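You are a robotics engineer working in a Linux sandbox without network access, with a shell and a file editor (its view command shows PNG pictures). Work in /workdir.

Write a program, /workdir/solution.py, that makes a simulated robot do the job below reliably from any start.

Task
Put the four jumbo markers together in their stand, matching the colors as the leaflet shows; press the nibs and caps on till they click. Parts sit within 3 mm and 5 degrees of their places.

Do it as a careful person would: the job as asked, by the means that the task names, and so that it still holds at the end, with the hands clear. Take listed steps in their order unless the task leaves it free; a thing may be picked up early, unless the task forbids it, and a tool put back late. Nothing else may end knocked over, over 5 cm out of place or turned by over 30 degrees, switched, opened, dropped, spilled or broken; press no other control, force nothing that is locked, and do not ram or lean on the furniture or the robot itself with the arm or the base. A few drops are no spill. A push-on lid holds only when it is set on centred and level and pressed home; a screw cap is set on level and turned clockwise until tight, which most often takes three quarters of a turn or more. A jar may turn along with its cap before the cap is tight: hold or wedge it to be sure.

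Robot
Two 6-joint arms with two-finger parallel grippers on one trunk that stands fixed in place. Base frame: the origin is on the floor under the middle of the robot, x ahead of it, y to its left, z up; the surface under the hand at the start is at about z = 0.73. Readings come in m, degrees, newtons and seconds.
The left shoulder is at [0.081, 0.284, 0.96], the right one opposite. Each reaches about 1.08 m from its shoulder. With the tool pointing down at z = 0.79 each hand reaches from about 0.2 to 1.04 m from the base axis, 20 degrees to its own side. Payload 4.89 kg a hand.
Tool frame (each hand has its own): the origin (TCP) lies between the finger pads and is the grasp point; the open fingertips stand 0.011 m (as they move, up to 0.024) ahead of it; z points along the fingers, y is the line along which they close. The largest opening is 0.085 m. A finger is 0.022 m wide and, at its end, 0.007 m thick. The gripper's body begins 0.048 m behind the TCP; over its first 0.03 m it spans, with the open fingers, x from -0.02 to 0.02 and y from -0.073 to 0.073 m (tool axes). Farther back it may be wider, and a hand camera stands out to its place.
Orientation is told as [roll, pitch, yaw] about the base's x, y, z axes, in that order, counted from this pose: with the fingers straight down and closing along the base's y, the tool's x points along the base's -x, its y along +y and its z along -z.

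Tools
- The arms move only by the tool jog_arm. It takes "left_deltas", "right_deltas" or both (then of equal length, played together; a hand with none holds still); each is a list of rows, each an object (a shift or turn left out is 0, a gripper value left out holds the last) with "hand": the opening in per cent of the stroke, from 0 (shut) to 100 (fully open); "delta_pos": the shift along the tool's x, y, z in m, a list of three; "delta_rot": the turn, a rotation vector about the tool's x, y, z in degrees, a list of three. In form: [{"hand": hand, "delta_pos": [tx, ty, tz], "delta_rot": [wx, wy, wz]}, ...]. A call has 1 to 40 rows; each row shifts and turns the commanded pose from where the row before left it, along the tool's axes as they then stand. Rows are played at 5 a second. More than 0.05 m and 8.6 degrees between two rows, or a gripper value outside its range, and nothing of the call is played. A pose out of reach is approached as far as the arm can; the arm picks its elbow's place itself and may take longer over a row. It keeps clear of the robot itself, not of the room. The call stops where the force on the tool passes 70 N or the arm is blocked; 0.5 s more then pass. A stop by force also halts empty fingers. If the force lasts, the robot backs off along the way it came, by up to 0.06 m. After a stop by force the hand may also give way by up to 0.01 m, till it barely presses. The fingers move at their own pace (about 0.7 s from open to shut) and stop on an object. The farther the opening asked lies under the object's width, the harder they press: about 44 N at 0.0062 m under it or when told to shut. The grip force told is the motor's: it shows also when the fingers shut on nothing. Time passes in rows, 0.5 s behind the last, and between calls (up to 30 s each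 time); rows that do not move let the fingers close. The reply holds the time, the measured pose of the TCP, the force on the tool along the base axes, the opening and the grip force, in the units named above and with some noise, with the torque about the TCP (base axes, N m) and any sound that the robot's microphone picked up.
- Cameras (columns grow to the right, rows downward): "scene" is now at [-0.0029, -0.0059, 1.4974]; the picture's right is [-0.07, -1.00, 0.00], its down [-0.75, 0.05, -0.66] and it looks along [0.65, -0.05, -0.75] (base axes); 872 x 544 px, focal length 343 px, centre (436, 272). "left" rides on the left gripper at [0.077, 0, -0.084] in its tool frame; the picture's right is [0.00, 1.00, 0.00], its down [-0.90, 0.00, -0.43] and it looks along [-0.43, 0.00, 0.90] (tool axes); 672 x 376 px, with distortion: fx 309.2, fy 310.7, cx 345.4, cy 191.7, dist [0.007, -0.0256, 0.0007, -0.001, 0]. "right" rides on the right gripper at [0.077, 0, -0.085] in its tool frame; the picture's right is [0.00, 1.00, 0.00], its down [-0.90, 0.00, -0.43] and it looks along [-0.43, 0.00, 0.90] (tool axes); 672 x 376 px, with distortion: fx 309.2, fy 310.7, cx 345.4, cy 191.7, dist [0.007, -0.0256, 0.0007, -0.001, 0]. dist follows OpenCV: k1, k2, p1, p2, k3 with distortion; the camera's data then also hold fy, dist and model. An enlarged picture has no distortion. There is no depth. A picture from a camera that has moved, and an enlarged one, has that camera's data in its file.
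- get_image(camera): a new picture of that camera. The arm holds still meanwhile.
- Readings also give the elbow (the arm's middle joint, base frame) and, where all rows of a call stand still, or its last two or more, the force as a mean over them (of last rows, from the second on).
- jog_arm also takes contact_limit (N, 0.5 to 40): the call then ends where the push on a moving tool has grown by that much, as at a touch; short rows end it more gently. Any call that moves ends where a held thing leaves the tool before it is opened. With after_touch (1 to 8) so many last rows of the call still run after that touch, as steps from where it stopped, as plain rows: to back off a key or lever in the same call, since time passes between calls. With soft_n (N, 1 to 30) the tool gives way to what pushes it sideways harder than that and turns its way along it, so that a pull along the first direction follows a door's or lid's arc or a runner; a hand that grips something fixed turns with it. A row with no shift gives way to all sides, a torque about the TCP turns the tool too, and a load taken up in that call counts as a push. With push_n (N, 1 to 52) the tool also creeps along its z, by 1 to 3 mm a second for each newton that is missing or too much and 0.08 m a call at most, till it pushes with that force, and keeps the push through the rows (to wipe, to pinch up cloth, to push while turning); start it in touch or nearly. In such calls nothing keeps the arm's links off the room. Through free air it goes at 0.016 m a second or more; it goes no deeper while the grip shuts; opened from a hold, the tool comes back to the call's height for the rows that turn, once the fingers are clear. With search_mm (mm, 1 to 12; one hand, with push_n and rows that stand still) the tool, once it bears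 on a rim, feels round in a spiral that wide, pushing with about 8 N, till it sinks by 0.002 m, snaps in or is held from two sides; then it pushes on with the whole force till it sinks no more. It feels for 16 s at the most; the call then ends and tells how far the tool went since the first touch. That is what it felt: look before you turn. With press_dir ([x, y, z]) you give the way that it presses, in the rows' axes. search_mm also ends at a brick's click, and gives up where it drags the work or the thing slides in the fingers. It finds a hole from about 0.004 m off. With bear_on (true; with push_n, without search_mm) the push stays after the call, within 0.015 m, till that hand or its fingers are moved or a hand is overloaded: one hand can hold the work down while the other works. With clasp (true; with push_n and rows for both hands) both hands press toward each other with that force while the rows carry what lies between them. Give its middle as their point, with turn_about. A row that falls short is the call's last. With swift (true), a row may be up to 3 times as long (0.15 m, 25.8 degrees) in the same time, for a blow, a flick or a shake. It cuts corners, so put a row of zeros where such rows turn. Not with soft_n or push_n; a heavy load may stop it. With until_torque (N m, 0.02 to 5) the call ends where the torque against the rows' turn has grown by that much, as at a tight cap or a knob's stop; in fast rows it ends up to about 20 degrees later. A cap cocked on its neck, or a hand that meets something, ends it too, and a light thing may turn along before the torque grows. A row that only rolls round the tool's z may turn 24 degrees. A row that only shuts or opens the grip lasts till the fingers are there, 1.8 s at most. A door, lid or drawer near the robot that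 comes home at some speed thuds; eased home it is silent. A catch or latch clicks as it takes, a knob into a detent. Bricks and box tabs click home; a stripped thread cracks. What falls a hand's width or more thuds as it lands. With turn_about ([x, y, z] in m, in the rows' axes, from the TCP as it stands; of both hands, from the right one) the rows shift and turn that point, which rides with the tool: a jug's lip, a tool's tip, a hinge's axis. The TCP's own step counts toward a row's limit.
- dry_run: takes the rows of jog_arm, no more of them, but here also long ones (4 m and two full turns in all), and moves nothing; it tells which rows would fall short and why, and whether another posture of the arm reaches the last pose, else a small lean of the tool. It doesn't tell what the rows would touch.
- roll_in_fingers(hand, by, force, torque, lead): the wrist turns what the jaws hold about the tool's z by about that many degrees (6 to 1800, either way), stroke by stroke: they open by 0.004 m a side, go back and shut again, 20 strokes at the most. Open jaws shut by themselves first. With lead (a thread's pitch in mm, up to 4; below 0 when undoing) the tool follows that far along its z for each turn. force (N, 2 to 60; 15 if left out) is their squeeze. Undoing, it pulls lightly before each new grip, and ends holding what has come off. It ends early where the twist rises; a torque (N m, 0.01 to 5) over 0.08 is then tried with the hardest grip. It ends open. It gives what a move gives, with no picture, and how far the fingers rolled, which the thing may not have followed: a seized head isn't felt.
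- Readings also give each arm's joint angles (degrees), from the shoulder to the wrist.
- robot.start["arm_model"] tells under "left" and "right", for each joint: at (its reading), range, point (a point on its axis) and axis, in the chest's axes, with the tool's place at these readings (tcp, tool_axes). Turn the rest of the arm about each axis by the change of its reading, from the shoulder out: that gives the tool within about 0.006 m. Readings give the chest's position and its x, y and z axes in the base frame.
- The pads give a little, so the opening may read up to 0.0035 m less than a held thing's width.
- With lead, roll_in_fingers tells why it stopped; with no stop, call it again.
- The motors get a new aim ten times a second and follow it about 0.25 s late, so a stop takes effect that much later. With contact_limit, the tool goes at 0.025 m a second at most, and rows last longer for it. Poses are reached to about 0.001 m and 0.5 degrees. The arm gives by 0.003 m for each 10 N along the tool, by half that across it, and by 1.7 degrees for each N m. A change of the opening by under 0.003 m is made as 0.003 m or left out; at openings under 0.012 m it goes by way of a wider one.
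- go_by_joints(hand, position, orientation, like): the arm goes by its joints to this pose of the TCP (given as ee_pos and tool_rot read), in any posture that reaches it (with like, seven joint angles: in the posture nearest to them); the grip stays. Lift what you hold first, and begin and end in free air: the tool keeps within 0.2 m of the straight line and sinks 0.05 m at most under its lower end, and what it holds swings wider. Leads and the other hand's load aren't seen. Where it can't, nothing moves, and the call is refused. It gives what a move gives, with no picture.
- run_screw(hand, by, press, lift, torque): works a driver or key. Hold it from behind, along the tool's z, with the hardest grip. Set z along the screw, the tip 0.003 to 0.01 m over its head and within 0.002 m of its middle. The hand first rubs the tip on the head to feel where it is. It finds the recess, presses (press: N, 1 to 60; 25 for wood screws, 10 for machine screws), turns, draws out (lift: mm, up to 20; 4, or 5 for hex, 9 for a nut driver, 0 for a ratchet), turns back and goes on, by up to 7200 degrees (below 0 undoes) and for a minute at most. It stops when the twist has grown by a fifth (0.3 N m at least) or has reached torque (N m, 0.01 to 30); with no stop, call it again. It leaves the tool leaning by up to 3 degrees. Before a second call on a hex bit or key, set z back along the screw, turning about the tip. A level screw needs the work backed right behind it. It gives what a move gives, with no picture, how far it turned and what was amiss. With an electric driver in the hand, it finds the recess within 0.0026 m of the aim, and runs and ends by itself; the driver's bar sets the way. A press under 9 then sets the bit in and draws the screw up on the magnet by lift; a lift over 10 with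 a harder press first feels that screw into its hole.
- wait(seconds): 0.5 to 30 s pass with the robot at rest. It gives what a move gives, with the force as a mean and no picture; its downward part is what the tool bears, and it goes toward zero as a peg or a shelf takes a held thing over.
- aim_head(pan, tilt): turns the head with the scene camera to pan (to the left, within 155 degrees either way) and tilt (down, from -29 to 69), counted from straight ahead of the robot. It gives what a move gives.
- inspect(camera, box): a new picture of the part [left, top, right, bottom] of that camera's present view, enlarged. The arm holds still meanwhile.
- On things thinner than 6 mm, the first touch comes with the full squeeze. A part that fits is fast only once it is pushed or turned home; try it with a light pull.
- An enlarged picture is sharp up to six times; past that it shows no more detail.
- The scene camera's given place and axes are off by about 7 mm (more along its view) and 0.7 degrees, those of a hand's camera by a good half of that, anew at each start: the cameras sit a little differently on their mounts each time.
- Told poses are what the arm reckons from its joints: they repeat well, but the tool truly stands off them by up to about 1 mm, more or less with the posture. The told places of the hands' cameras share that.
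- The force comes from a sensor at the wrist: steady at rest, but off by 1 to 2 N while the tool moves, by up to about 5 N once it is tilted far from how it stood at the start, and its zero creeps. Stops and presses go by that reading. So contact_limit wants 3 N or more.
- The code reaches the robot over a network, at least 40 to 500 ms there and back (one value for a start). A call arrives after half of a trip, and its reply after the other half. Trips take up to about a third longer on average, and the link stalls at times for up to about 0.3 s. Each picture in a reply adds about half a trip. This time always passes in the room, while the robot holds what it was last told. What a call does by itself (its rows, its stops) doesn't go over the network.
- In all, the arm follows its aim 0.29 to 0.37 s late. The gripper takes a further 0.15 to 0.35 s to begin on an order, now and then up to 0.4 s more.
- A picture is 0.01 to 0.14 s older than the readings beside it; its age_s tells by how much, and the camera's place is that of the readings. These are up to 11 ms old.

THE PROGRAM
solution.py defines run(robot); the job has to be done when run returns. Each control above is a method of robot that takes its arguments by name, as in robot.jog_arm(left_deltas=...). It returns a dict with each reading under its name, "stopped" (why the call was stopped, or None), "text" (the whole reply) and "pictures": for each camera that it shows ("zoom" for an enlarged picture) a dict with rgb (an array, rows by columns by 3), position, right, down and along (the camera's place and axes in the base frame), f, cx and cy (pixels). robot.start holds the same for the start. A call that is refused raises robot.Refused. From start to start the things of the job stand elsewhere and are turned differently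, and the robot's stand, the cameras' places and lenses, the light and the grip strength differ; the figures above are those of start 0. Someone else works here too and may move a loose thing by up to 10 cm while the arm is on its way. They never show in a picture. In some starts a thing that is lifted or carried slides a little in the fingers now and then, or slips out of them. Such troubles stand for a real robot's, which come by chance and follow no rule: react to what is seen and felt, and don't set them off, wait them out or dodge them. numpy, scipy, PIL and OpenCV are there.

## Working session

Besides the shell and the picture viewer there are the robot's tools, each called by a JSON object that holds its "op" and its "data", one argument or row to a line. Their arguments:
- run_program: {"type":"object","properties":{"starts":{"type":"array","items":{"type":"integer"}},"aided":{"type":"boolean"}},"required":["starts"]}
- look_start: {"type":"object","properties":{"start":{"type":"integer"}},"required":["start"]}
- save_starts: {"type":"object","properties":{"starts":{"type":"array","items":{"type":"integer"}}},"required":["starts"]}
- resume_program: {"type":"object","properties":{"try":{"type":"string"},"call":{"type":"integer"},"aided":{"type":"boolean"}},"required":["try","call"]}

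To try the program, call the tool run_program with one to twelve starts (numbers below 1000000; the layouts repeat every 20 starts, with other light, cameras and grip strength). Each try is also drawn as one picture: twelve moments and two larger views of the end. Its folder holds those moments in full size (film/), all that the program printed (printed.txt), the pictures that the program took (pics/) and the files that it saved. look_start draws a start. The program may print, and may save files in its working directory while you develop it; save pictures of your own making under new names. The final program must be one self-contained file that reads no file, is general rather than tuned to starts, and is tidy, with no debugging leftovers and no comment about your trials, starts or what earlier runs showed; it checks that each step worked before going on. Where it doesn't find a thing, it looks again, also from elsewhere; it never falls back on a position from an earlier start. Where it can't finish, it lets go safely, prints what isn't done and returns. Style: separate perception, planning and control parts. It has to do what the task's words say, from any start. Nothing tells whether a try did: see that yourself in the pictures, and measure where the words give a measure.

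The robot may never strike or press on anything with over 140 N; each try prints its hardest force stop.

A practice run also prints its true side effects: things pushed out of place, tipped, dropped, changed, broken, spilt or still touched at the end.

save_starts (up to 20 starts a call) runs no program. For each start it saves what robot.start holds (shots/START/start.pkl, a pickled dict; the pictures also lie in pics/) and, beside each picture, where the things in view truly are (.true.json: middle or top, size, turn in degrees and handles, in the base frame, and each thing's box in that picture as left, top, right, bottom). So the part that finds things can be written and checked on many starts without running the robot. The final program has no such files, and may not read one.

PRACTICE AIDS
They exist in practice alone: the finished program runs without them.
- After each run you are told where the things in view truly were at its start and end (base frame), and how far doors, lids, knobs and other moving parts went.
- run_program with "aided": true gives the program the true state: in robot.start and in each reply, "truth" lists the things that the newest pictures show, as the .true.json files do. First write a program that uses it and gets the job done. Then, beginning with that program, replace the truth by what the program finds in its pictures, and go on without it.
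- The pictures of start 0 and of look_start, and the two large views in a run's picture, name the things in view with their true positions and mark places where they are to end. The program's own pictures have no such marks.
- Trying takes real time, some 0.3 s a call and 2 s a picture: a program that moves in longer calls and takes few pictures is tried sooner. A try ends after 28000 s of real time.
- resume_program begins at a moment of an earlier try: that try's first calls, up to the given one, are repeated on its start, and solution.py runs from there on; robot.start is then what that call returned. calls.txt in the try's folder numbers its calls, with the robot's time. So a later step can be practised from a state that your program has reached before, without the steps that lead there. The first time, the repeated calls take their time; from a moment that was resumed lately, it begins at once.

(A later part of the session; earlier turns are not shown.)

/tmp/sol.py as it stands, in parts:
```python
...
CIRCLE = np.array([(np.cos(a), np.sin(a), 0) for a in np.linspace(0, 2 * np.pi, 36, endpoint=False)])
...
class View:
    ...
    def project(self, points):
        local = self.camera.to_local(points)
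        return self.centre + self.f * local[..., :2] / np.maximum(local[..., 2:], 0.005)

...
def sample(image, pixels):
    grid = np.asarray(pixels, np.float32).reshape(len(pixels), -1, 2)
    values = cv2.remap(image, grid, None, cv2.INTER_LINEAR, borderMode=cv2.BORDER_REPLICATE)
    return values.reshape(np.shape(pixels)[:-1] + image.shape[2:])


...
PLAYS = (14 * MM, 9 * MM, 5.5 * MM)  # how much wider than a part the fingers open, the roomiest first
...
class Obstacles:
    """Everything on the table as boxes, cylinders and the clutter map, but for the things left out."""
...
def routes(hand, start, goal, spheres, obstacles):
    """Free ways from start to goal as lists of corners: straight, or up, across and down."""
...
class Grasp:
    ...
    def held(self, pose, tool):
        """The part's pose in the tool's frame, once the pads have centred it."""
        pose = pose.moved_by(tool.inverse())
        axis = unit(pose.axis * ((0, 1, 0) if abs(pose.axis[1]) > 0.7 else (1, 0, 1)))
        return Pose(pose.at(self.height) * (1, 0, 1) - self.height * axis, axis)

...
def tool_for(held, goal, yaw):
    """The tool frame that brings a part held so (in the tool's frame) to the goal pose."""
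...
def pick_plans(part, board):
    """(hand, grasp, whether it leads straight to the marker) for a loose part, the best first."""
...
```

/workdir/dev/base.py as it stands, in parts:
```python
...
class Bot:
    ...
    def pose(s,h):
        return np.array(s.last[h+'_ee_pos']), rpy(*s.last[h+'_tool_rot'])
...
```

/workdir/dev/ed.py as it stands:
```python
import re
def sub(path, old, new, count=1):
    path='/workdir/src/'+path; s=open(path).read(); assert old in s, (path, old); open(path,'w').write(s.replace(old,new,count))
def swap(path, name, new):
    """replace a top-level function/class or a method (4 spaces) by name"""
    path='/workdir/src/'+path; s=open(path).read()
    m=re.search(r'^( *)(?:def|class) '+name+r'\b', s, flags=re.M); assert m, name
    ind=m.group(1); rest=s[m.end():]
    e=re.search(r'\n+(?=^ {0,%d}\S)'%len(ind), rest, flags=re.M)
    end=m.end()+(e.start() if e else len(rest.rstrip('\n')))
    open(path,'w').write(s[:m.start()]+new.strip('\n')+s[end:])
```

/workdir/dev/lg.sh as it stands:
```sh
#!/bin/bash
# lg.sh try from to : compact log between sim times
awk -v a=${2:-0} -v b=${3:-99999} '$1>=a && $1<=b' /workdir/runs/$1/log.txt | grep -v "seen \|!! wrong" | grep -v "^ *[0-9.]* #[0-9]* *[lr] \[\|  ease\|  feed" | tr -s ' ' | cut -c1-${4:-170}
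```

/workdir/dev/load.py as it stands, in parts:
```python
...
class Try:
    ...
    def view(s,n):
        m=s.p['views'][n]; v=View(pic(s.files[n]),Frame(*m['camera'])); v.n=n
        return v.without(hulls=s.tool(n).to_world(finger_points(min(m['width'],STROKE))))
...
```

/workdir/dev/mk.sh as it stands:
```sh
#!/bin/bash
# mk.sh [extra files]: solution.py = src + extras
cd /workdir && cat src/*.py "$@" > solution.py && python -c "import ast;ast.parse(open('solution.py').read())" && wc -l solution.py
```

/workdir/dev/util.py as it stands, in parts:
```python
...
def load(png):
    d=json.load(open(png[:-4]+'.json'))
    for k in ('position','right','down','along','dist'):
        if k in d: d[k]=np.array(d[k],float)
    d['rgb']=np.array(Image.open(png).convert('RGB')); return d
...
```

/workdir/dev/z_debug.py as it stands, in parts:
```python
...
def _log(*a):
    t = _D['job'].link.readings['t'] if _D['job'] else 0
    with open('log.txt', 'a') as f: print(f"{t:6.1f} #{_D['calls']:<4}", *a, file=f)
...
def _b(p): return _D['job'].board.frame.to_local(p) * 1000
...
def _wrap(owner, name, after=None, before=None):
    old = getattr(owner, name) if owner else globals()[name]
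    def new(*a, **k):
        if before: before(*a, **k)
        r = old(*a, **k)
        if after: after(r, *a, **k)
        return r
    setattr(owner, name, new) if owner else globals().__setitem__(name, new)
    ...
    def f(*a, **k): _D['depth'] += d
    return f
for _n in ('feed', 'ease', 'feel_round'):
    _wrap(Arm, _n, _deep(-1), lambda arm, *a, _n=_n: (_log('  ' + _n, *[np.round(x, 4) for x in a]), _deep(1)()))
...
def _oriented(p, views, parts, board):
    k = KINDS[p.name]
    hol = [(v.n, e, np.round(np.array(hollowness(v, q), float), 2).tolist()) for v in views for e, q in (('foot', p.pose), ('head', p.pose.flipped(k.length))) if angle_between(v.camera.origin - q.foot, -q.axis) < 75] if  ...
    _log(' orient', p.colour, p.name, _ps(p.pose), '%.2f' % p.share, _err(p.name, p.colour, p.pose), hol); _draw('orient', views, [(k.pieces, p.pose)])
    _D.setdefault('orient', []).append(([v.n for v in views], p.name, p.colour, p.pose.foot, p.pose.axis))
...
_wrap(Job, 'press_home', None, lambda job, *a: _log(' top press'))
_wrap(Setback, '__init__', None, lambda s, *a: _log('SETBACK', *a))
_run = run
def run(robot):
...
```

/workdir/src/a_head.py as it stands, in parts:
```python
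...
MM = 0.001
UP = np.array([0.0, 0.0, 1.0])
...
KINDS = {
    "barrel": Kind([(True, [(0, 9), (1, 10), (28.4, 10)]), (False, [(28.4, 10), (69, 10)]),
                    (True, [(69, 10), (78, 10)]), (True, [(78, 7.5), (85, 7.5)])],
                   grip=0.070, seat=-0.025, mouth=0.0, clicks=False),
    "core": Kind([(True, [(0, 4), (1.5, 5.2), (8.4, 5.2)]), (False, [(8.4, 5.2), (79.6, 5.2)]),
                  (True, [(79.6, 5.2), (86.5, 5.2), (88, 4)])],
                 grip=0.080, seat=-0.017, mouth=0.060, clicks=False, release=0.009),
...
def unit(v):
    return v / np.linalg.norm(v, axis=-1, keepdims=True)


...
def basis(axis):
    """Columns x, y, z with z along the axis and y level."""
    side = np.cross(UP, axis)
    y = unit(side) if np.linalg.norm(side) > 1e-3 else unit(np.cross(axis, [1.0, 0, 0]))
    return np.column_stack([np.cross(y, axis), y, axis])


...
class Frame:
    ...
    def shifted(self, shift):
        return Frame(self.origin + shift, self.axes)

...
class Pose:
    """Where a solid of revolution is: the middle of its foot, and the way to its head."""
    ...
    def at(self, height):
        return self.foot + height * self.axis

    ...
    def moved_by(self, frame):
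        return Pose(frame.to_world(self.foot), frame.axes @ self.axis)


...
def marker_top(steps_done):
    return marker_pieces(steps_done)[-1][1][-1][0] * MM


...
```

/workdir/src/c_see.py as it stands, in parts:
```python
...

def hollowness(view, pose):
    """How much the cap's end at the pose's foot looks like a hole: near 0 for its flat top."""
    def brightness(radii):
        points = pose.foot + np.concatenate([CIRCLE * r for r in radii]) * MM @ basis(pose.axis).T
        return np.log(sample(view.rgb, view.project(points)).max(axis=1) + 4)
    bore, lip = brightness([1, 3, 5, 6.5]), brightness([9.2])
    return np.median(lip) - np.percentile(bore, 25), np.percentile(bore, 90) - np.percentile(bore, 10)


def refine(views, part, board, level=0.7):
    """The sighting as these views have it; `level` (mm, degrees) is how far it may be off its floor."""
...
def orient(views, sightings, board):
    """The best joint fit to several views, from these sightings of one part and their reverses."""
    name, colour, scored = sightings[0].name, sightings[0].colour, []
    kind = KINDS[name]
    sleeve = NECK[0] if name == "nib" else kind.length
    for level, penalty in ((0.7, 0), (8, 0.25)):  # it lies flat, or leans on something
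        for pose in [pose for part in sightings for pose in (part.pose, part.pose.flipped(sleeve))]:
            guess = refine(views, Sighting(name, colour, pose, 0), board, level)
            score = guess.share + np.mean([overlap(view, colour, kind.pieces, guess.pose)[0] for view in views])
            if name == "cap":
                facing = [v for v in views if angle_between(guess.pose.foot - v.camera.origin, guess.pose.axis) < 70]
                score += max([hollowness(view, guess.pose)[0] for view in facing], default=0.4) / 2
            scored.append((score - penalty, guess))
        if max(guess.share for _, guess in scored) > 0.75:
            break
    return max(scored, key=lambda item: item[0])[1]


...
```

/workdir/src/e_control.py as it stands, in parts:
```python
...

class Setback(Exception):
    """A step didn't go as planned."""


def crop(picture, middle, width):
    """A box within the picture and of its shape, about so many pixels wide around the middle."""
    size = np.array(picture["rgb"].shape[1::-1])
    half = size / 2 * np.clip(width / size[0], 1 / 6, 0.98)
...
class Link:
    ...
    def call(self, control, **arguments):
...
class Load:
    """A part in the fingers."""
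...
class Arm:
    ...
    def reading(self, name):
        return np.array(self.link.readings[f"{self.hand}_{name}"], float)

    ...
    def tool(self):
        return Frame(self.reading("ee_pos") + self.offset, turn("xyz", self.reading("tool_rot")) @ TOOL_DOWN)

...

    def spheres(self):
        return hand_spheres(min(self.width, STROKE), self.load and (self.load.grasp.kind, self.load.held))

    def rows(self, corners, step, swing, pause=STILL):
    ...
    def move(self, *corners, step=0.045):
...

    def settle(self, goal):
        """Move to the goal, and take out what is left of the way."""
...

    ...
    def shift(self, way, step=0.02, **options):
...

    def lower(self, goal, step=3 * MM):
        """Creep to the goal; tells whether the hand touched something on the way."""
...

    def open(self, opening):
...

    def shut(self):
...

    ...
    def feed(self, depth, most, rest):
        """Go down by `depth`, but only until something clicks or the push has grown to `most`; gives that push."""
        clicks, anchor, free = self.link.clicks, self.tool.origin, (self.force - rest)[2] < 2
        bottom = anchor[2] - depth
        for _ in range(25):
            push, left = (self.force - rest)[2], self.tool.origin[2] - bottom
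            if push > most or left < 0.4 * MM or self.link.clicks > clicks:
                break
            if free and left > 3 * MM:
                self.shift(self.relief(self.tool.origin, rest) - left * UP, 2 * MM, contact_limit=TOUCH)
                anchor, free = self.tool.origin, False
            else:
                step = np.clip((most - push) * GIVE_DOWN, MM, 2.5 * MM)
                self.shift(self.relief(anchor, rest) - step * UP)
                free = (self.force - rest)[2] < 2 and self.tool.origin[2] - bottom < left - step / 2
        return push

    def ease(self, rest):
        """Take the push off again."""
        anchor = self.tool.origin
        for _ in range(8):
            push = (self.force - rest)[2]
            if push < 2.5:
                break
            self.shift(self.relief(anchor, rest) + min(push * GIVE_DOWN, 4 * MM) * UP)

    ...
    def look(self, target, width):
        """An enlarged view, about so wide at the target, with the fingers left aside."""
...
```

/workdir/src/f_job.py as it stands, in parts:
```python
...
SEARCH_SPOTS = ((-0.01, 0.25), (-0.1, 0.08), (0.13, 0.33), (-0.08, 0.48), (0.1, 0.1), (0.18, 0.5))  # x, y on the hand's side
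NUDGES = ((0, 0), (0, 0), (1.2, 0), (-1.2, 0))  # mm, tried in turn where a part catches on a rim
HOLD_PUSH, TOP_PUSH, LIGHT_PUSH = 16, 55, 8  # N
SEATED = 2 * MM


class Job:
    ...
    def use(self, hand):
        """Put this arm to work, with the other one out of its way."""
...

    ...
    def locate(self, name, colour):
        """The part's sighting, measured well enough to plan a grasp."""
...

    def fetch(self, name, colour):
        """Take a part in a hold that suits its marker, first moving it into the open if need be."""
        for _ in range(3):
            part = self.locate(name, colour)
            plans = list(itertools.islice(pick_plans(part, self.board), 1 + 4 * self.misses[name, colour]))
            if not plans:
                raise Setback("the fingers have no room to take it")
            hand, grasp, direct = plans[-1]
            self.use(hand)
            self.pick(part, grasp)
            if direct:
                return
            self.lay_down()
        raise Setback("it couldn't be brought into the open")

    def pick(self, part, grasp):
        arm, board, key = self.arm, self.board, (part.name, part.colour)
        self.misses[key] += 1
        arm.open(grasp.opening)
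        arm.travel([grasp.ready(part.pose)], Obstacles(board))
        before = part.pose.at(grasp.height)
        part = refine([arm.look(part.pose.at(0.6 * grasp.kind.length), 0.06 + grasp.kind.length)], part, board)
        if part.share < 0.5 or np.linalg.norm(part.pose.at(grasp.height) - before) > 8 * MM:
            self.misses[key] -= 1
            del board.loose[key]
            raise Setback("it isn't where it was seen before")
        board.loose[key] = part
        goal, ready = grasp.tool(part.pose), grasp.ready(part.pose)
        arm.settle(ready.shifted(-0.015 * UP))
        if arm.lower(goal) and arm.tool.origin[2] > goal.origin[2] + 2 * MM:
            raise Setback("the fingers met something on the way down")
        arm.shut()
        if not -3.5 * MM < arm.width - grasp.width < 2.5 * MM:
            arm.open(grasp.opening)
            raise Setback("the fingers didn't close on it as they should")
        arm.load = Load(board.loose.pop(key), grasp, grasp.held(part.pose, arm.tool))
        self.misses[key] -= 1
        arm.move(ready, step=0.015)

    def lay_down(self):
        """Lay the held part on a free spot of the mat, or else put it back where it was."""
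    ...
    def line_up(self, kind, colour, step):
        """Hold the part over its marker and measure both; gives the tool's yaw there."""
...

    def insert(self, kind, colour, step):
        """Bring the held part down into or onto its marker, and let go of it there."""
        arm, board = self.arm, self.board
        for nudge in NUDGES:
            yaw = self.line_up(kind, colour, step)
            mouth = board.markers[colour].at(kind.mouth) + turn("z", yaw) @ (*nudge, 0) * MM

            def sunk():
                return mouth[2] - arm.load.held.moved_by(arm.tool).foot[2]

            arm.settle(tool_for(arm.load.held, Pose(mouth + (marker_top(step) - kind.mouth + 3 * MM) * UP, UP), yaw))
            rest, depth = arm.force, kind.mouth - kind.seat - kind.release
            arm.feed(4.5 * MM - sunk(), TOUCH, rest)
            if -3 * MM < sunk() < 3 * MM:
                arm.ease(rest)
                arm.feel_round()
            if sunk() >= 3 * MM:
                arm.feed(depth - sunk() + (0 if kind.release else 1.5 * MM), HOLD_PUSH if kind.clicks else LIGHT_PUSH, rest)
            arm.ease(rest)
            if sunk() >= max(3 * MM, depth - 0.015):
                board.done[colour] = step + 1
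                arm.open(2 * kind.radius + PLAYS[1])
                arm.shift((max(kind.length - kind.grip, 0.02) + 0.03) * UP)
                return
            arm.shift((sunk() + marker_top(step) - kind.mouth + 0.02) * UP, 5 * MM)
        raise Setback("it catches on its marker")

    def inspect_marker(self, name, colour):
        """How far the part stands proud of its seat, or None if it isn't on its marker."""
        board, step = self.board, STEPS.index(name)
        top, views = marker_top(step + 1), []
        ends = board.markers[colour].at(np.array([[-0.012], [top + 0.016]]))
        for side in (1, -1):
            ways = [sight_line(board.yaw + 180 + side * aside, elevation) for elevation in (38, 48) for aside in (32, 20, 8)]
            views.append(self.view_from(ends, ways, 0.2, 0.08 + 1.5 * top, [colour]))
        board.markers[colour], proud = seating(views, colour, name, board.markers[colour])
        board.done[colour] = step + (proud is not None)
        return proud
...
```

```bash
cd /workdir; cat > /tmp/e.py <<'E'
import sys,re; sys.path.insert(0,'/workdir/dev')
from ed import *
sub('a_head.py','''[(True, [(0, 9), (1, 10), (28.4, 10)]), (False, [(28.4, 10), (69, 10)]),
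                    (True, [(69, 10), (78, 10)])''','''[(True, [(0, 9), (1, 10), (30, 10)]), (False, [(30, 10), (70, 10)]),
                    (True, [(70, 10), (78, 10)])''')
sub('a_head.py','''(8.4, 5.2)]), (False, [(8.4, 5.2), (79.6, 5.2)]),
                  (True, [(79.6, 5.2),''','''(8.8, 5.2)]), (False, [(8.8, 5.2), (79.2, 5.2)]),
                  (True, [(79.2, 5.2),''')
swap('e_control.py','feel_round','''
    def wrench(self):
        """The force on the tool and the torque about it, as a mean of a few readings at rest."""
        readings = []
        for _ in range(3):
            self.link.call("wait", seconds=0.5)
            readings.append([self.force, self.reading("torque")])
        return np.mean(readings, axis=0)

    def touch_point(self, rest, level):
        """Where on this level the tool bears, going by how its wrench has changed."""
        force, torque = self.wrench() - rest
        force[2], drop = max(force[2], 1), level - self.tool.origin[2]
        return self.tool.origin + (np.cross(UP, torque) + drop * force) / force[2]
''')
sub('e_control.py','''class Setback(Exception):
    """A step didn't go as planned."""
''','''class Setback(Exception):
    """A step didn't go as planned."""


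class NoWay(Setback):
    """The arm can't get to a place; it hasn't moved."""
''')
swap('e_control.py','travel','''
    def travel(self, goals, obstacles, onward=np.zeros(3)):
        """Go to the first of these goals that has a free way and lets the hand shift onward; gives that goal."""
        for goal in goals:
            for corners in itertools.islice(routes(self.hand, self.tool, goal, self.spheres(), obstacles), 3):
                deltas = {f"{self.hand}_deltas": self.rows(corners + [goal.shifted(onward)], 0.1, 20, pause=[])}
                if "short" not in self.link.call("dry_run", **deltas)["text"]:
                    self.move(*corners)
                    return goal
        raise NoWay("the arm has no free way there")
''')
sub('e_control.py','''the push has grown to `most`; gives that push."""''','''the push has grown to `most`."""''')
sub('e_control.py','''        return push

    def ease''','''
    def ease''')
sub('f_job.py','''NUDGES = ((0, 0), (0, 0), (1.2, 0), (-1.2, 0))  # mm, tried in turn where a part catches on a rim
HOLD_PUSH, TOP_PUSH, LIGHT_PUSH = 16, 55, 8  # N
SEATED = 2 * MM
''','''LINE_UPS, TOUCHES, NUDGE = 3, 5, 0.7 * MM  # for a part that catches on a rim
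HOLD_PUSH, TOP_PUSH, LIGHT_PUSH = 16, 55, 8  # N
ENTERED, SEATED = 3 * MM, 2 * MM  # how far past the rim, and how near its seat, a part has to be
''')
swap('f_job.py','fetch','''
    def fetch(self, name, colour):
        """Take a part in a hold that suits its marker, first moving it into the open if need be."""
        for _ in range(3):
            part = self.locate(name, colour)
            grasp, direct = self.approach(part)
            self.pick(part, grasp)
            if direct:
                return
            self.lay_down()
        raise Setback("it couldn't be brought into the open")

    def approach(self, part):
        """Bring a hand over the part; gives its grasp, and whether that leads straight to the marker."""
        plans = pick_plans(part, self.board)
        tried = list(itertools.islice(plans, 4 * self.misses[part.name, part.colour]))
        for hand, grasp, direct in itertools.chain(plans, tried[::-1]):
            self.use(hand)
            self.arm.open(grasp.opening)
            ready = grasp.ready(part.pose)
            with contextlib.suppress(NoWay):
                self.arm.travel([ready], Obstacles(self.board), grasp.tool(part.pose).origin - ready.origin)
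                return grasp, direct
        raise Setback("the fingers have no room to take it")
''')
swap('f_job.py','pick','''
    def pick(self, part, grasp):
        """From above the part: look at it once more, take it and lift it."""
        arm, board, key = self.arm, self.board, (part.name, part.colour)
        before = part.pose.at(grasp.height)
        part = refine([arm.look(part.pose.at(0.6 * grasp.kind.length), 0.06 + grasp.kind.length)], part, board)
        if part.share < 0.5 or np.linalg.norm(part.pose.at(grasp.height) - before) > 8 * MM:
            del board.loose[key]
            raise Setback("it isn't where it was seen before")
        board.loose[key] = part
        goal, ready = grasp.tool(part.pose), grasp.ready(part.pose)
        arm.settle(ready.shifted(-0.015 * UP))
        self.misses[key] += 1
        if arm.lower(goal) and arm.tool.origin[2] > goal.origin[2] + 2 * MM:
            raise Setback("the fingers met something on the way down")
        arm.shut()
        if not -3.5 * MM < arm.width - grasp.width < 2.5 * MM:
            arm.open(grasp.opening)
            raise Setback("the fingers didn't close on it as they should")
        arm.load = Load(board.loose.pop(key), grasp, grasp.held(part.pose, arm.tool))
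        self.misses[key] -= 1
        arm.move(ready, step=0.015)
''')
swap('f_job.py','insert','''
    def insert(self, kind, colour, step):
        """Bring the held part down into or onto its marker, and let go of it there."""
        arm, board = self.arm, self.board
        clear, depth = marker_top(step) - kind.mouth, kind.mouth - kind.seat - kind.release
        for _ in range(LINE_UPS):
            yaw = self.line_up(kind, colour, step)
            mouth = board.markers[colour].at(kind.mouth)
            arm.settle(tool_for(arm.load.held, Pose(mouth + (clear + 3 * MM) * UP, UP), yaw))
            rest = arm.wrench()
            if self.enter(kind, mouth, yaw, rest):
                spare = 0 if kind.release else 1.5 * MM
                arm.feed(depth + spare - arm.sunk(mouth), HOLD_PUSH if kind.clicks else LIGHT_PUSH, rest[0])
                arm.ease(rest[0])
                if arm.sunk(mouth) > depth - 0.015:
                    board.done[colour] = step + 1
                    arm.open(2 * kind.radius + PLAYS[1])
                    arm.shift((max(kind.length - kind.grip, 0.02) + 0.03) * UP)
                    return
            arm.shift((arm.sunk(mouth) + clear + 0.02) * UP, 5 * MM)
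        raise Setback("it catches on its marker")

    def enter(self, kind, mouth, yaw, rest):
        """Lower the held part past the rim; where it lands on that, lift it and try again nearer the middle."""
        arm = self.arm
        for _ in range(TOUCHES):
            arm.feed(ENTERED + 1.5 * MM - arm.sunk(mouth), LIGHT_PUSH, rest[0])
            if arm.sunk(mouth) > ENTERED:
                return True
            foot = arm.load.held.moved_by(arm.tool).foot
            rim = unit(arm.touch_point(rest, foot[2]) - foot)
            arm.ease(rest[0])
            mouth = mouth + (NUDGE if kind.clicks else -NUDGE) * rim  # a sleeve goes toward the touch, a rod away
            arm.shift(2.5 * MM * UP)
            arm.settle(tool_for(arm.load.held, Pose(np.array([*mouth[:2], foot[2] + 2.5 * MM]), UP), yaw))
        return False
''')
sub('e_control.py','''    def spheres(self):''','''    def sunk(self, point):
        """How far the held part's foot is below this point."""
        return point[2] - self.load.held.moved_by(self.tool).foot[2]

    def spheres(self):''')
swap('c_see.py','hollowness','''
def hollowness(view, pose):
    """How much the cap's end at the pose's foot looks like a hole: near 0 for its flat top."""
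    def brightness(radii):
        points = pose.foot + np.concatenate([CIRCLE * r for r in radii]) * MM @ basis(pose.axis).T
        return np.log(sample(view.rgb, view.project(points)).max(axis=1) + 4)
    return np.median(brightness([9.2])) - np.percentile(brightness([1, 3, 5, 6.5]), 25)
''')
sub('c_see.py','hollowness(view, guess.pose)[0]','hollowness(view, guess.pose)')
s=open('/workdir/dev/z_debug.py').read()
s=s.replace("('feed', 'ease', 'feel_round')","('feed', 'ease')").replace("np.round(np.array(hollowness(v, q), float), 2).tolist()","round(float(hollowness(v, q)), 2)")
s=s.replace("_run = run","_wrap(Arm, 'touch_point', lambda r, arm, rest, level: _log(' rim', (r - arm.load.held.moved_by(arm.tool).foot) * 1000, 'foot', _b(arm.load.held.moved_by(arm.tool).foot)))\n_run = run")
s=s.replace("""_log('SETBACK', *a))""","""_log('noway' if isinstance(s, NoWay) else 'SETBACK', *a[:not isinstance(s, NoWay)]))""")
open('/workdir/dev/z_debug.py','w').write(s)
E
python /tmp/e.py; python - <<'E'
import numpy as np
# check the touch point formula
r=np.array([0.02,-0.007,-0.02]); f=np.array([0.5,-1,9.]); t=np.cross(r,f); UP=np.array([0,0,1.])
print((np.cross(UP,t)+r[2]*f)/f[2], (np.cross(t,UP)+r[2]*f)/f[2])
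E
```

```text
[ 0.02  -0.007 -0.02 ] [-0.02222222  0.01144444 -0.02      ]
```

```bash
cd /workdir; dev/mk.sh dev/z_debug.py
```

```text
1691 solution.py
```

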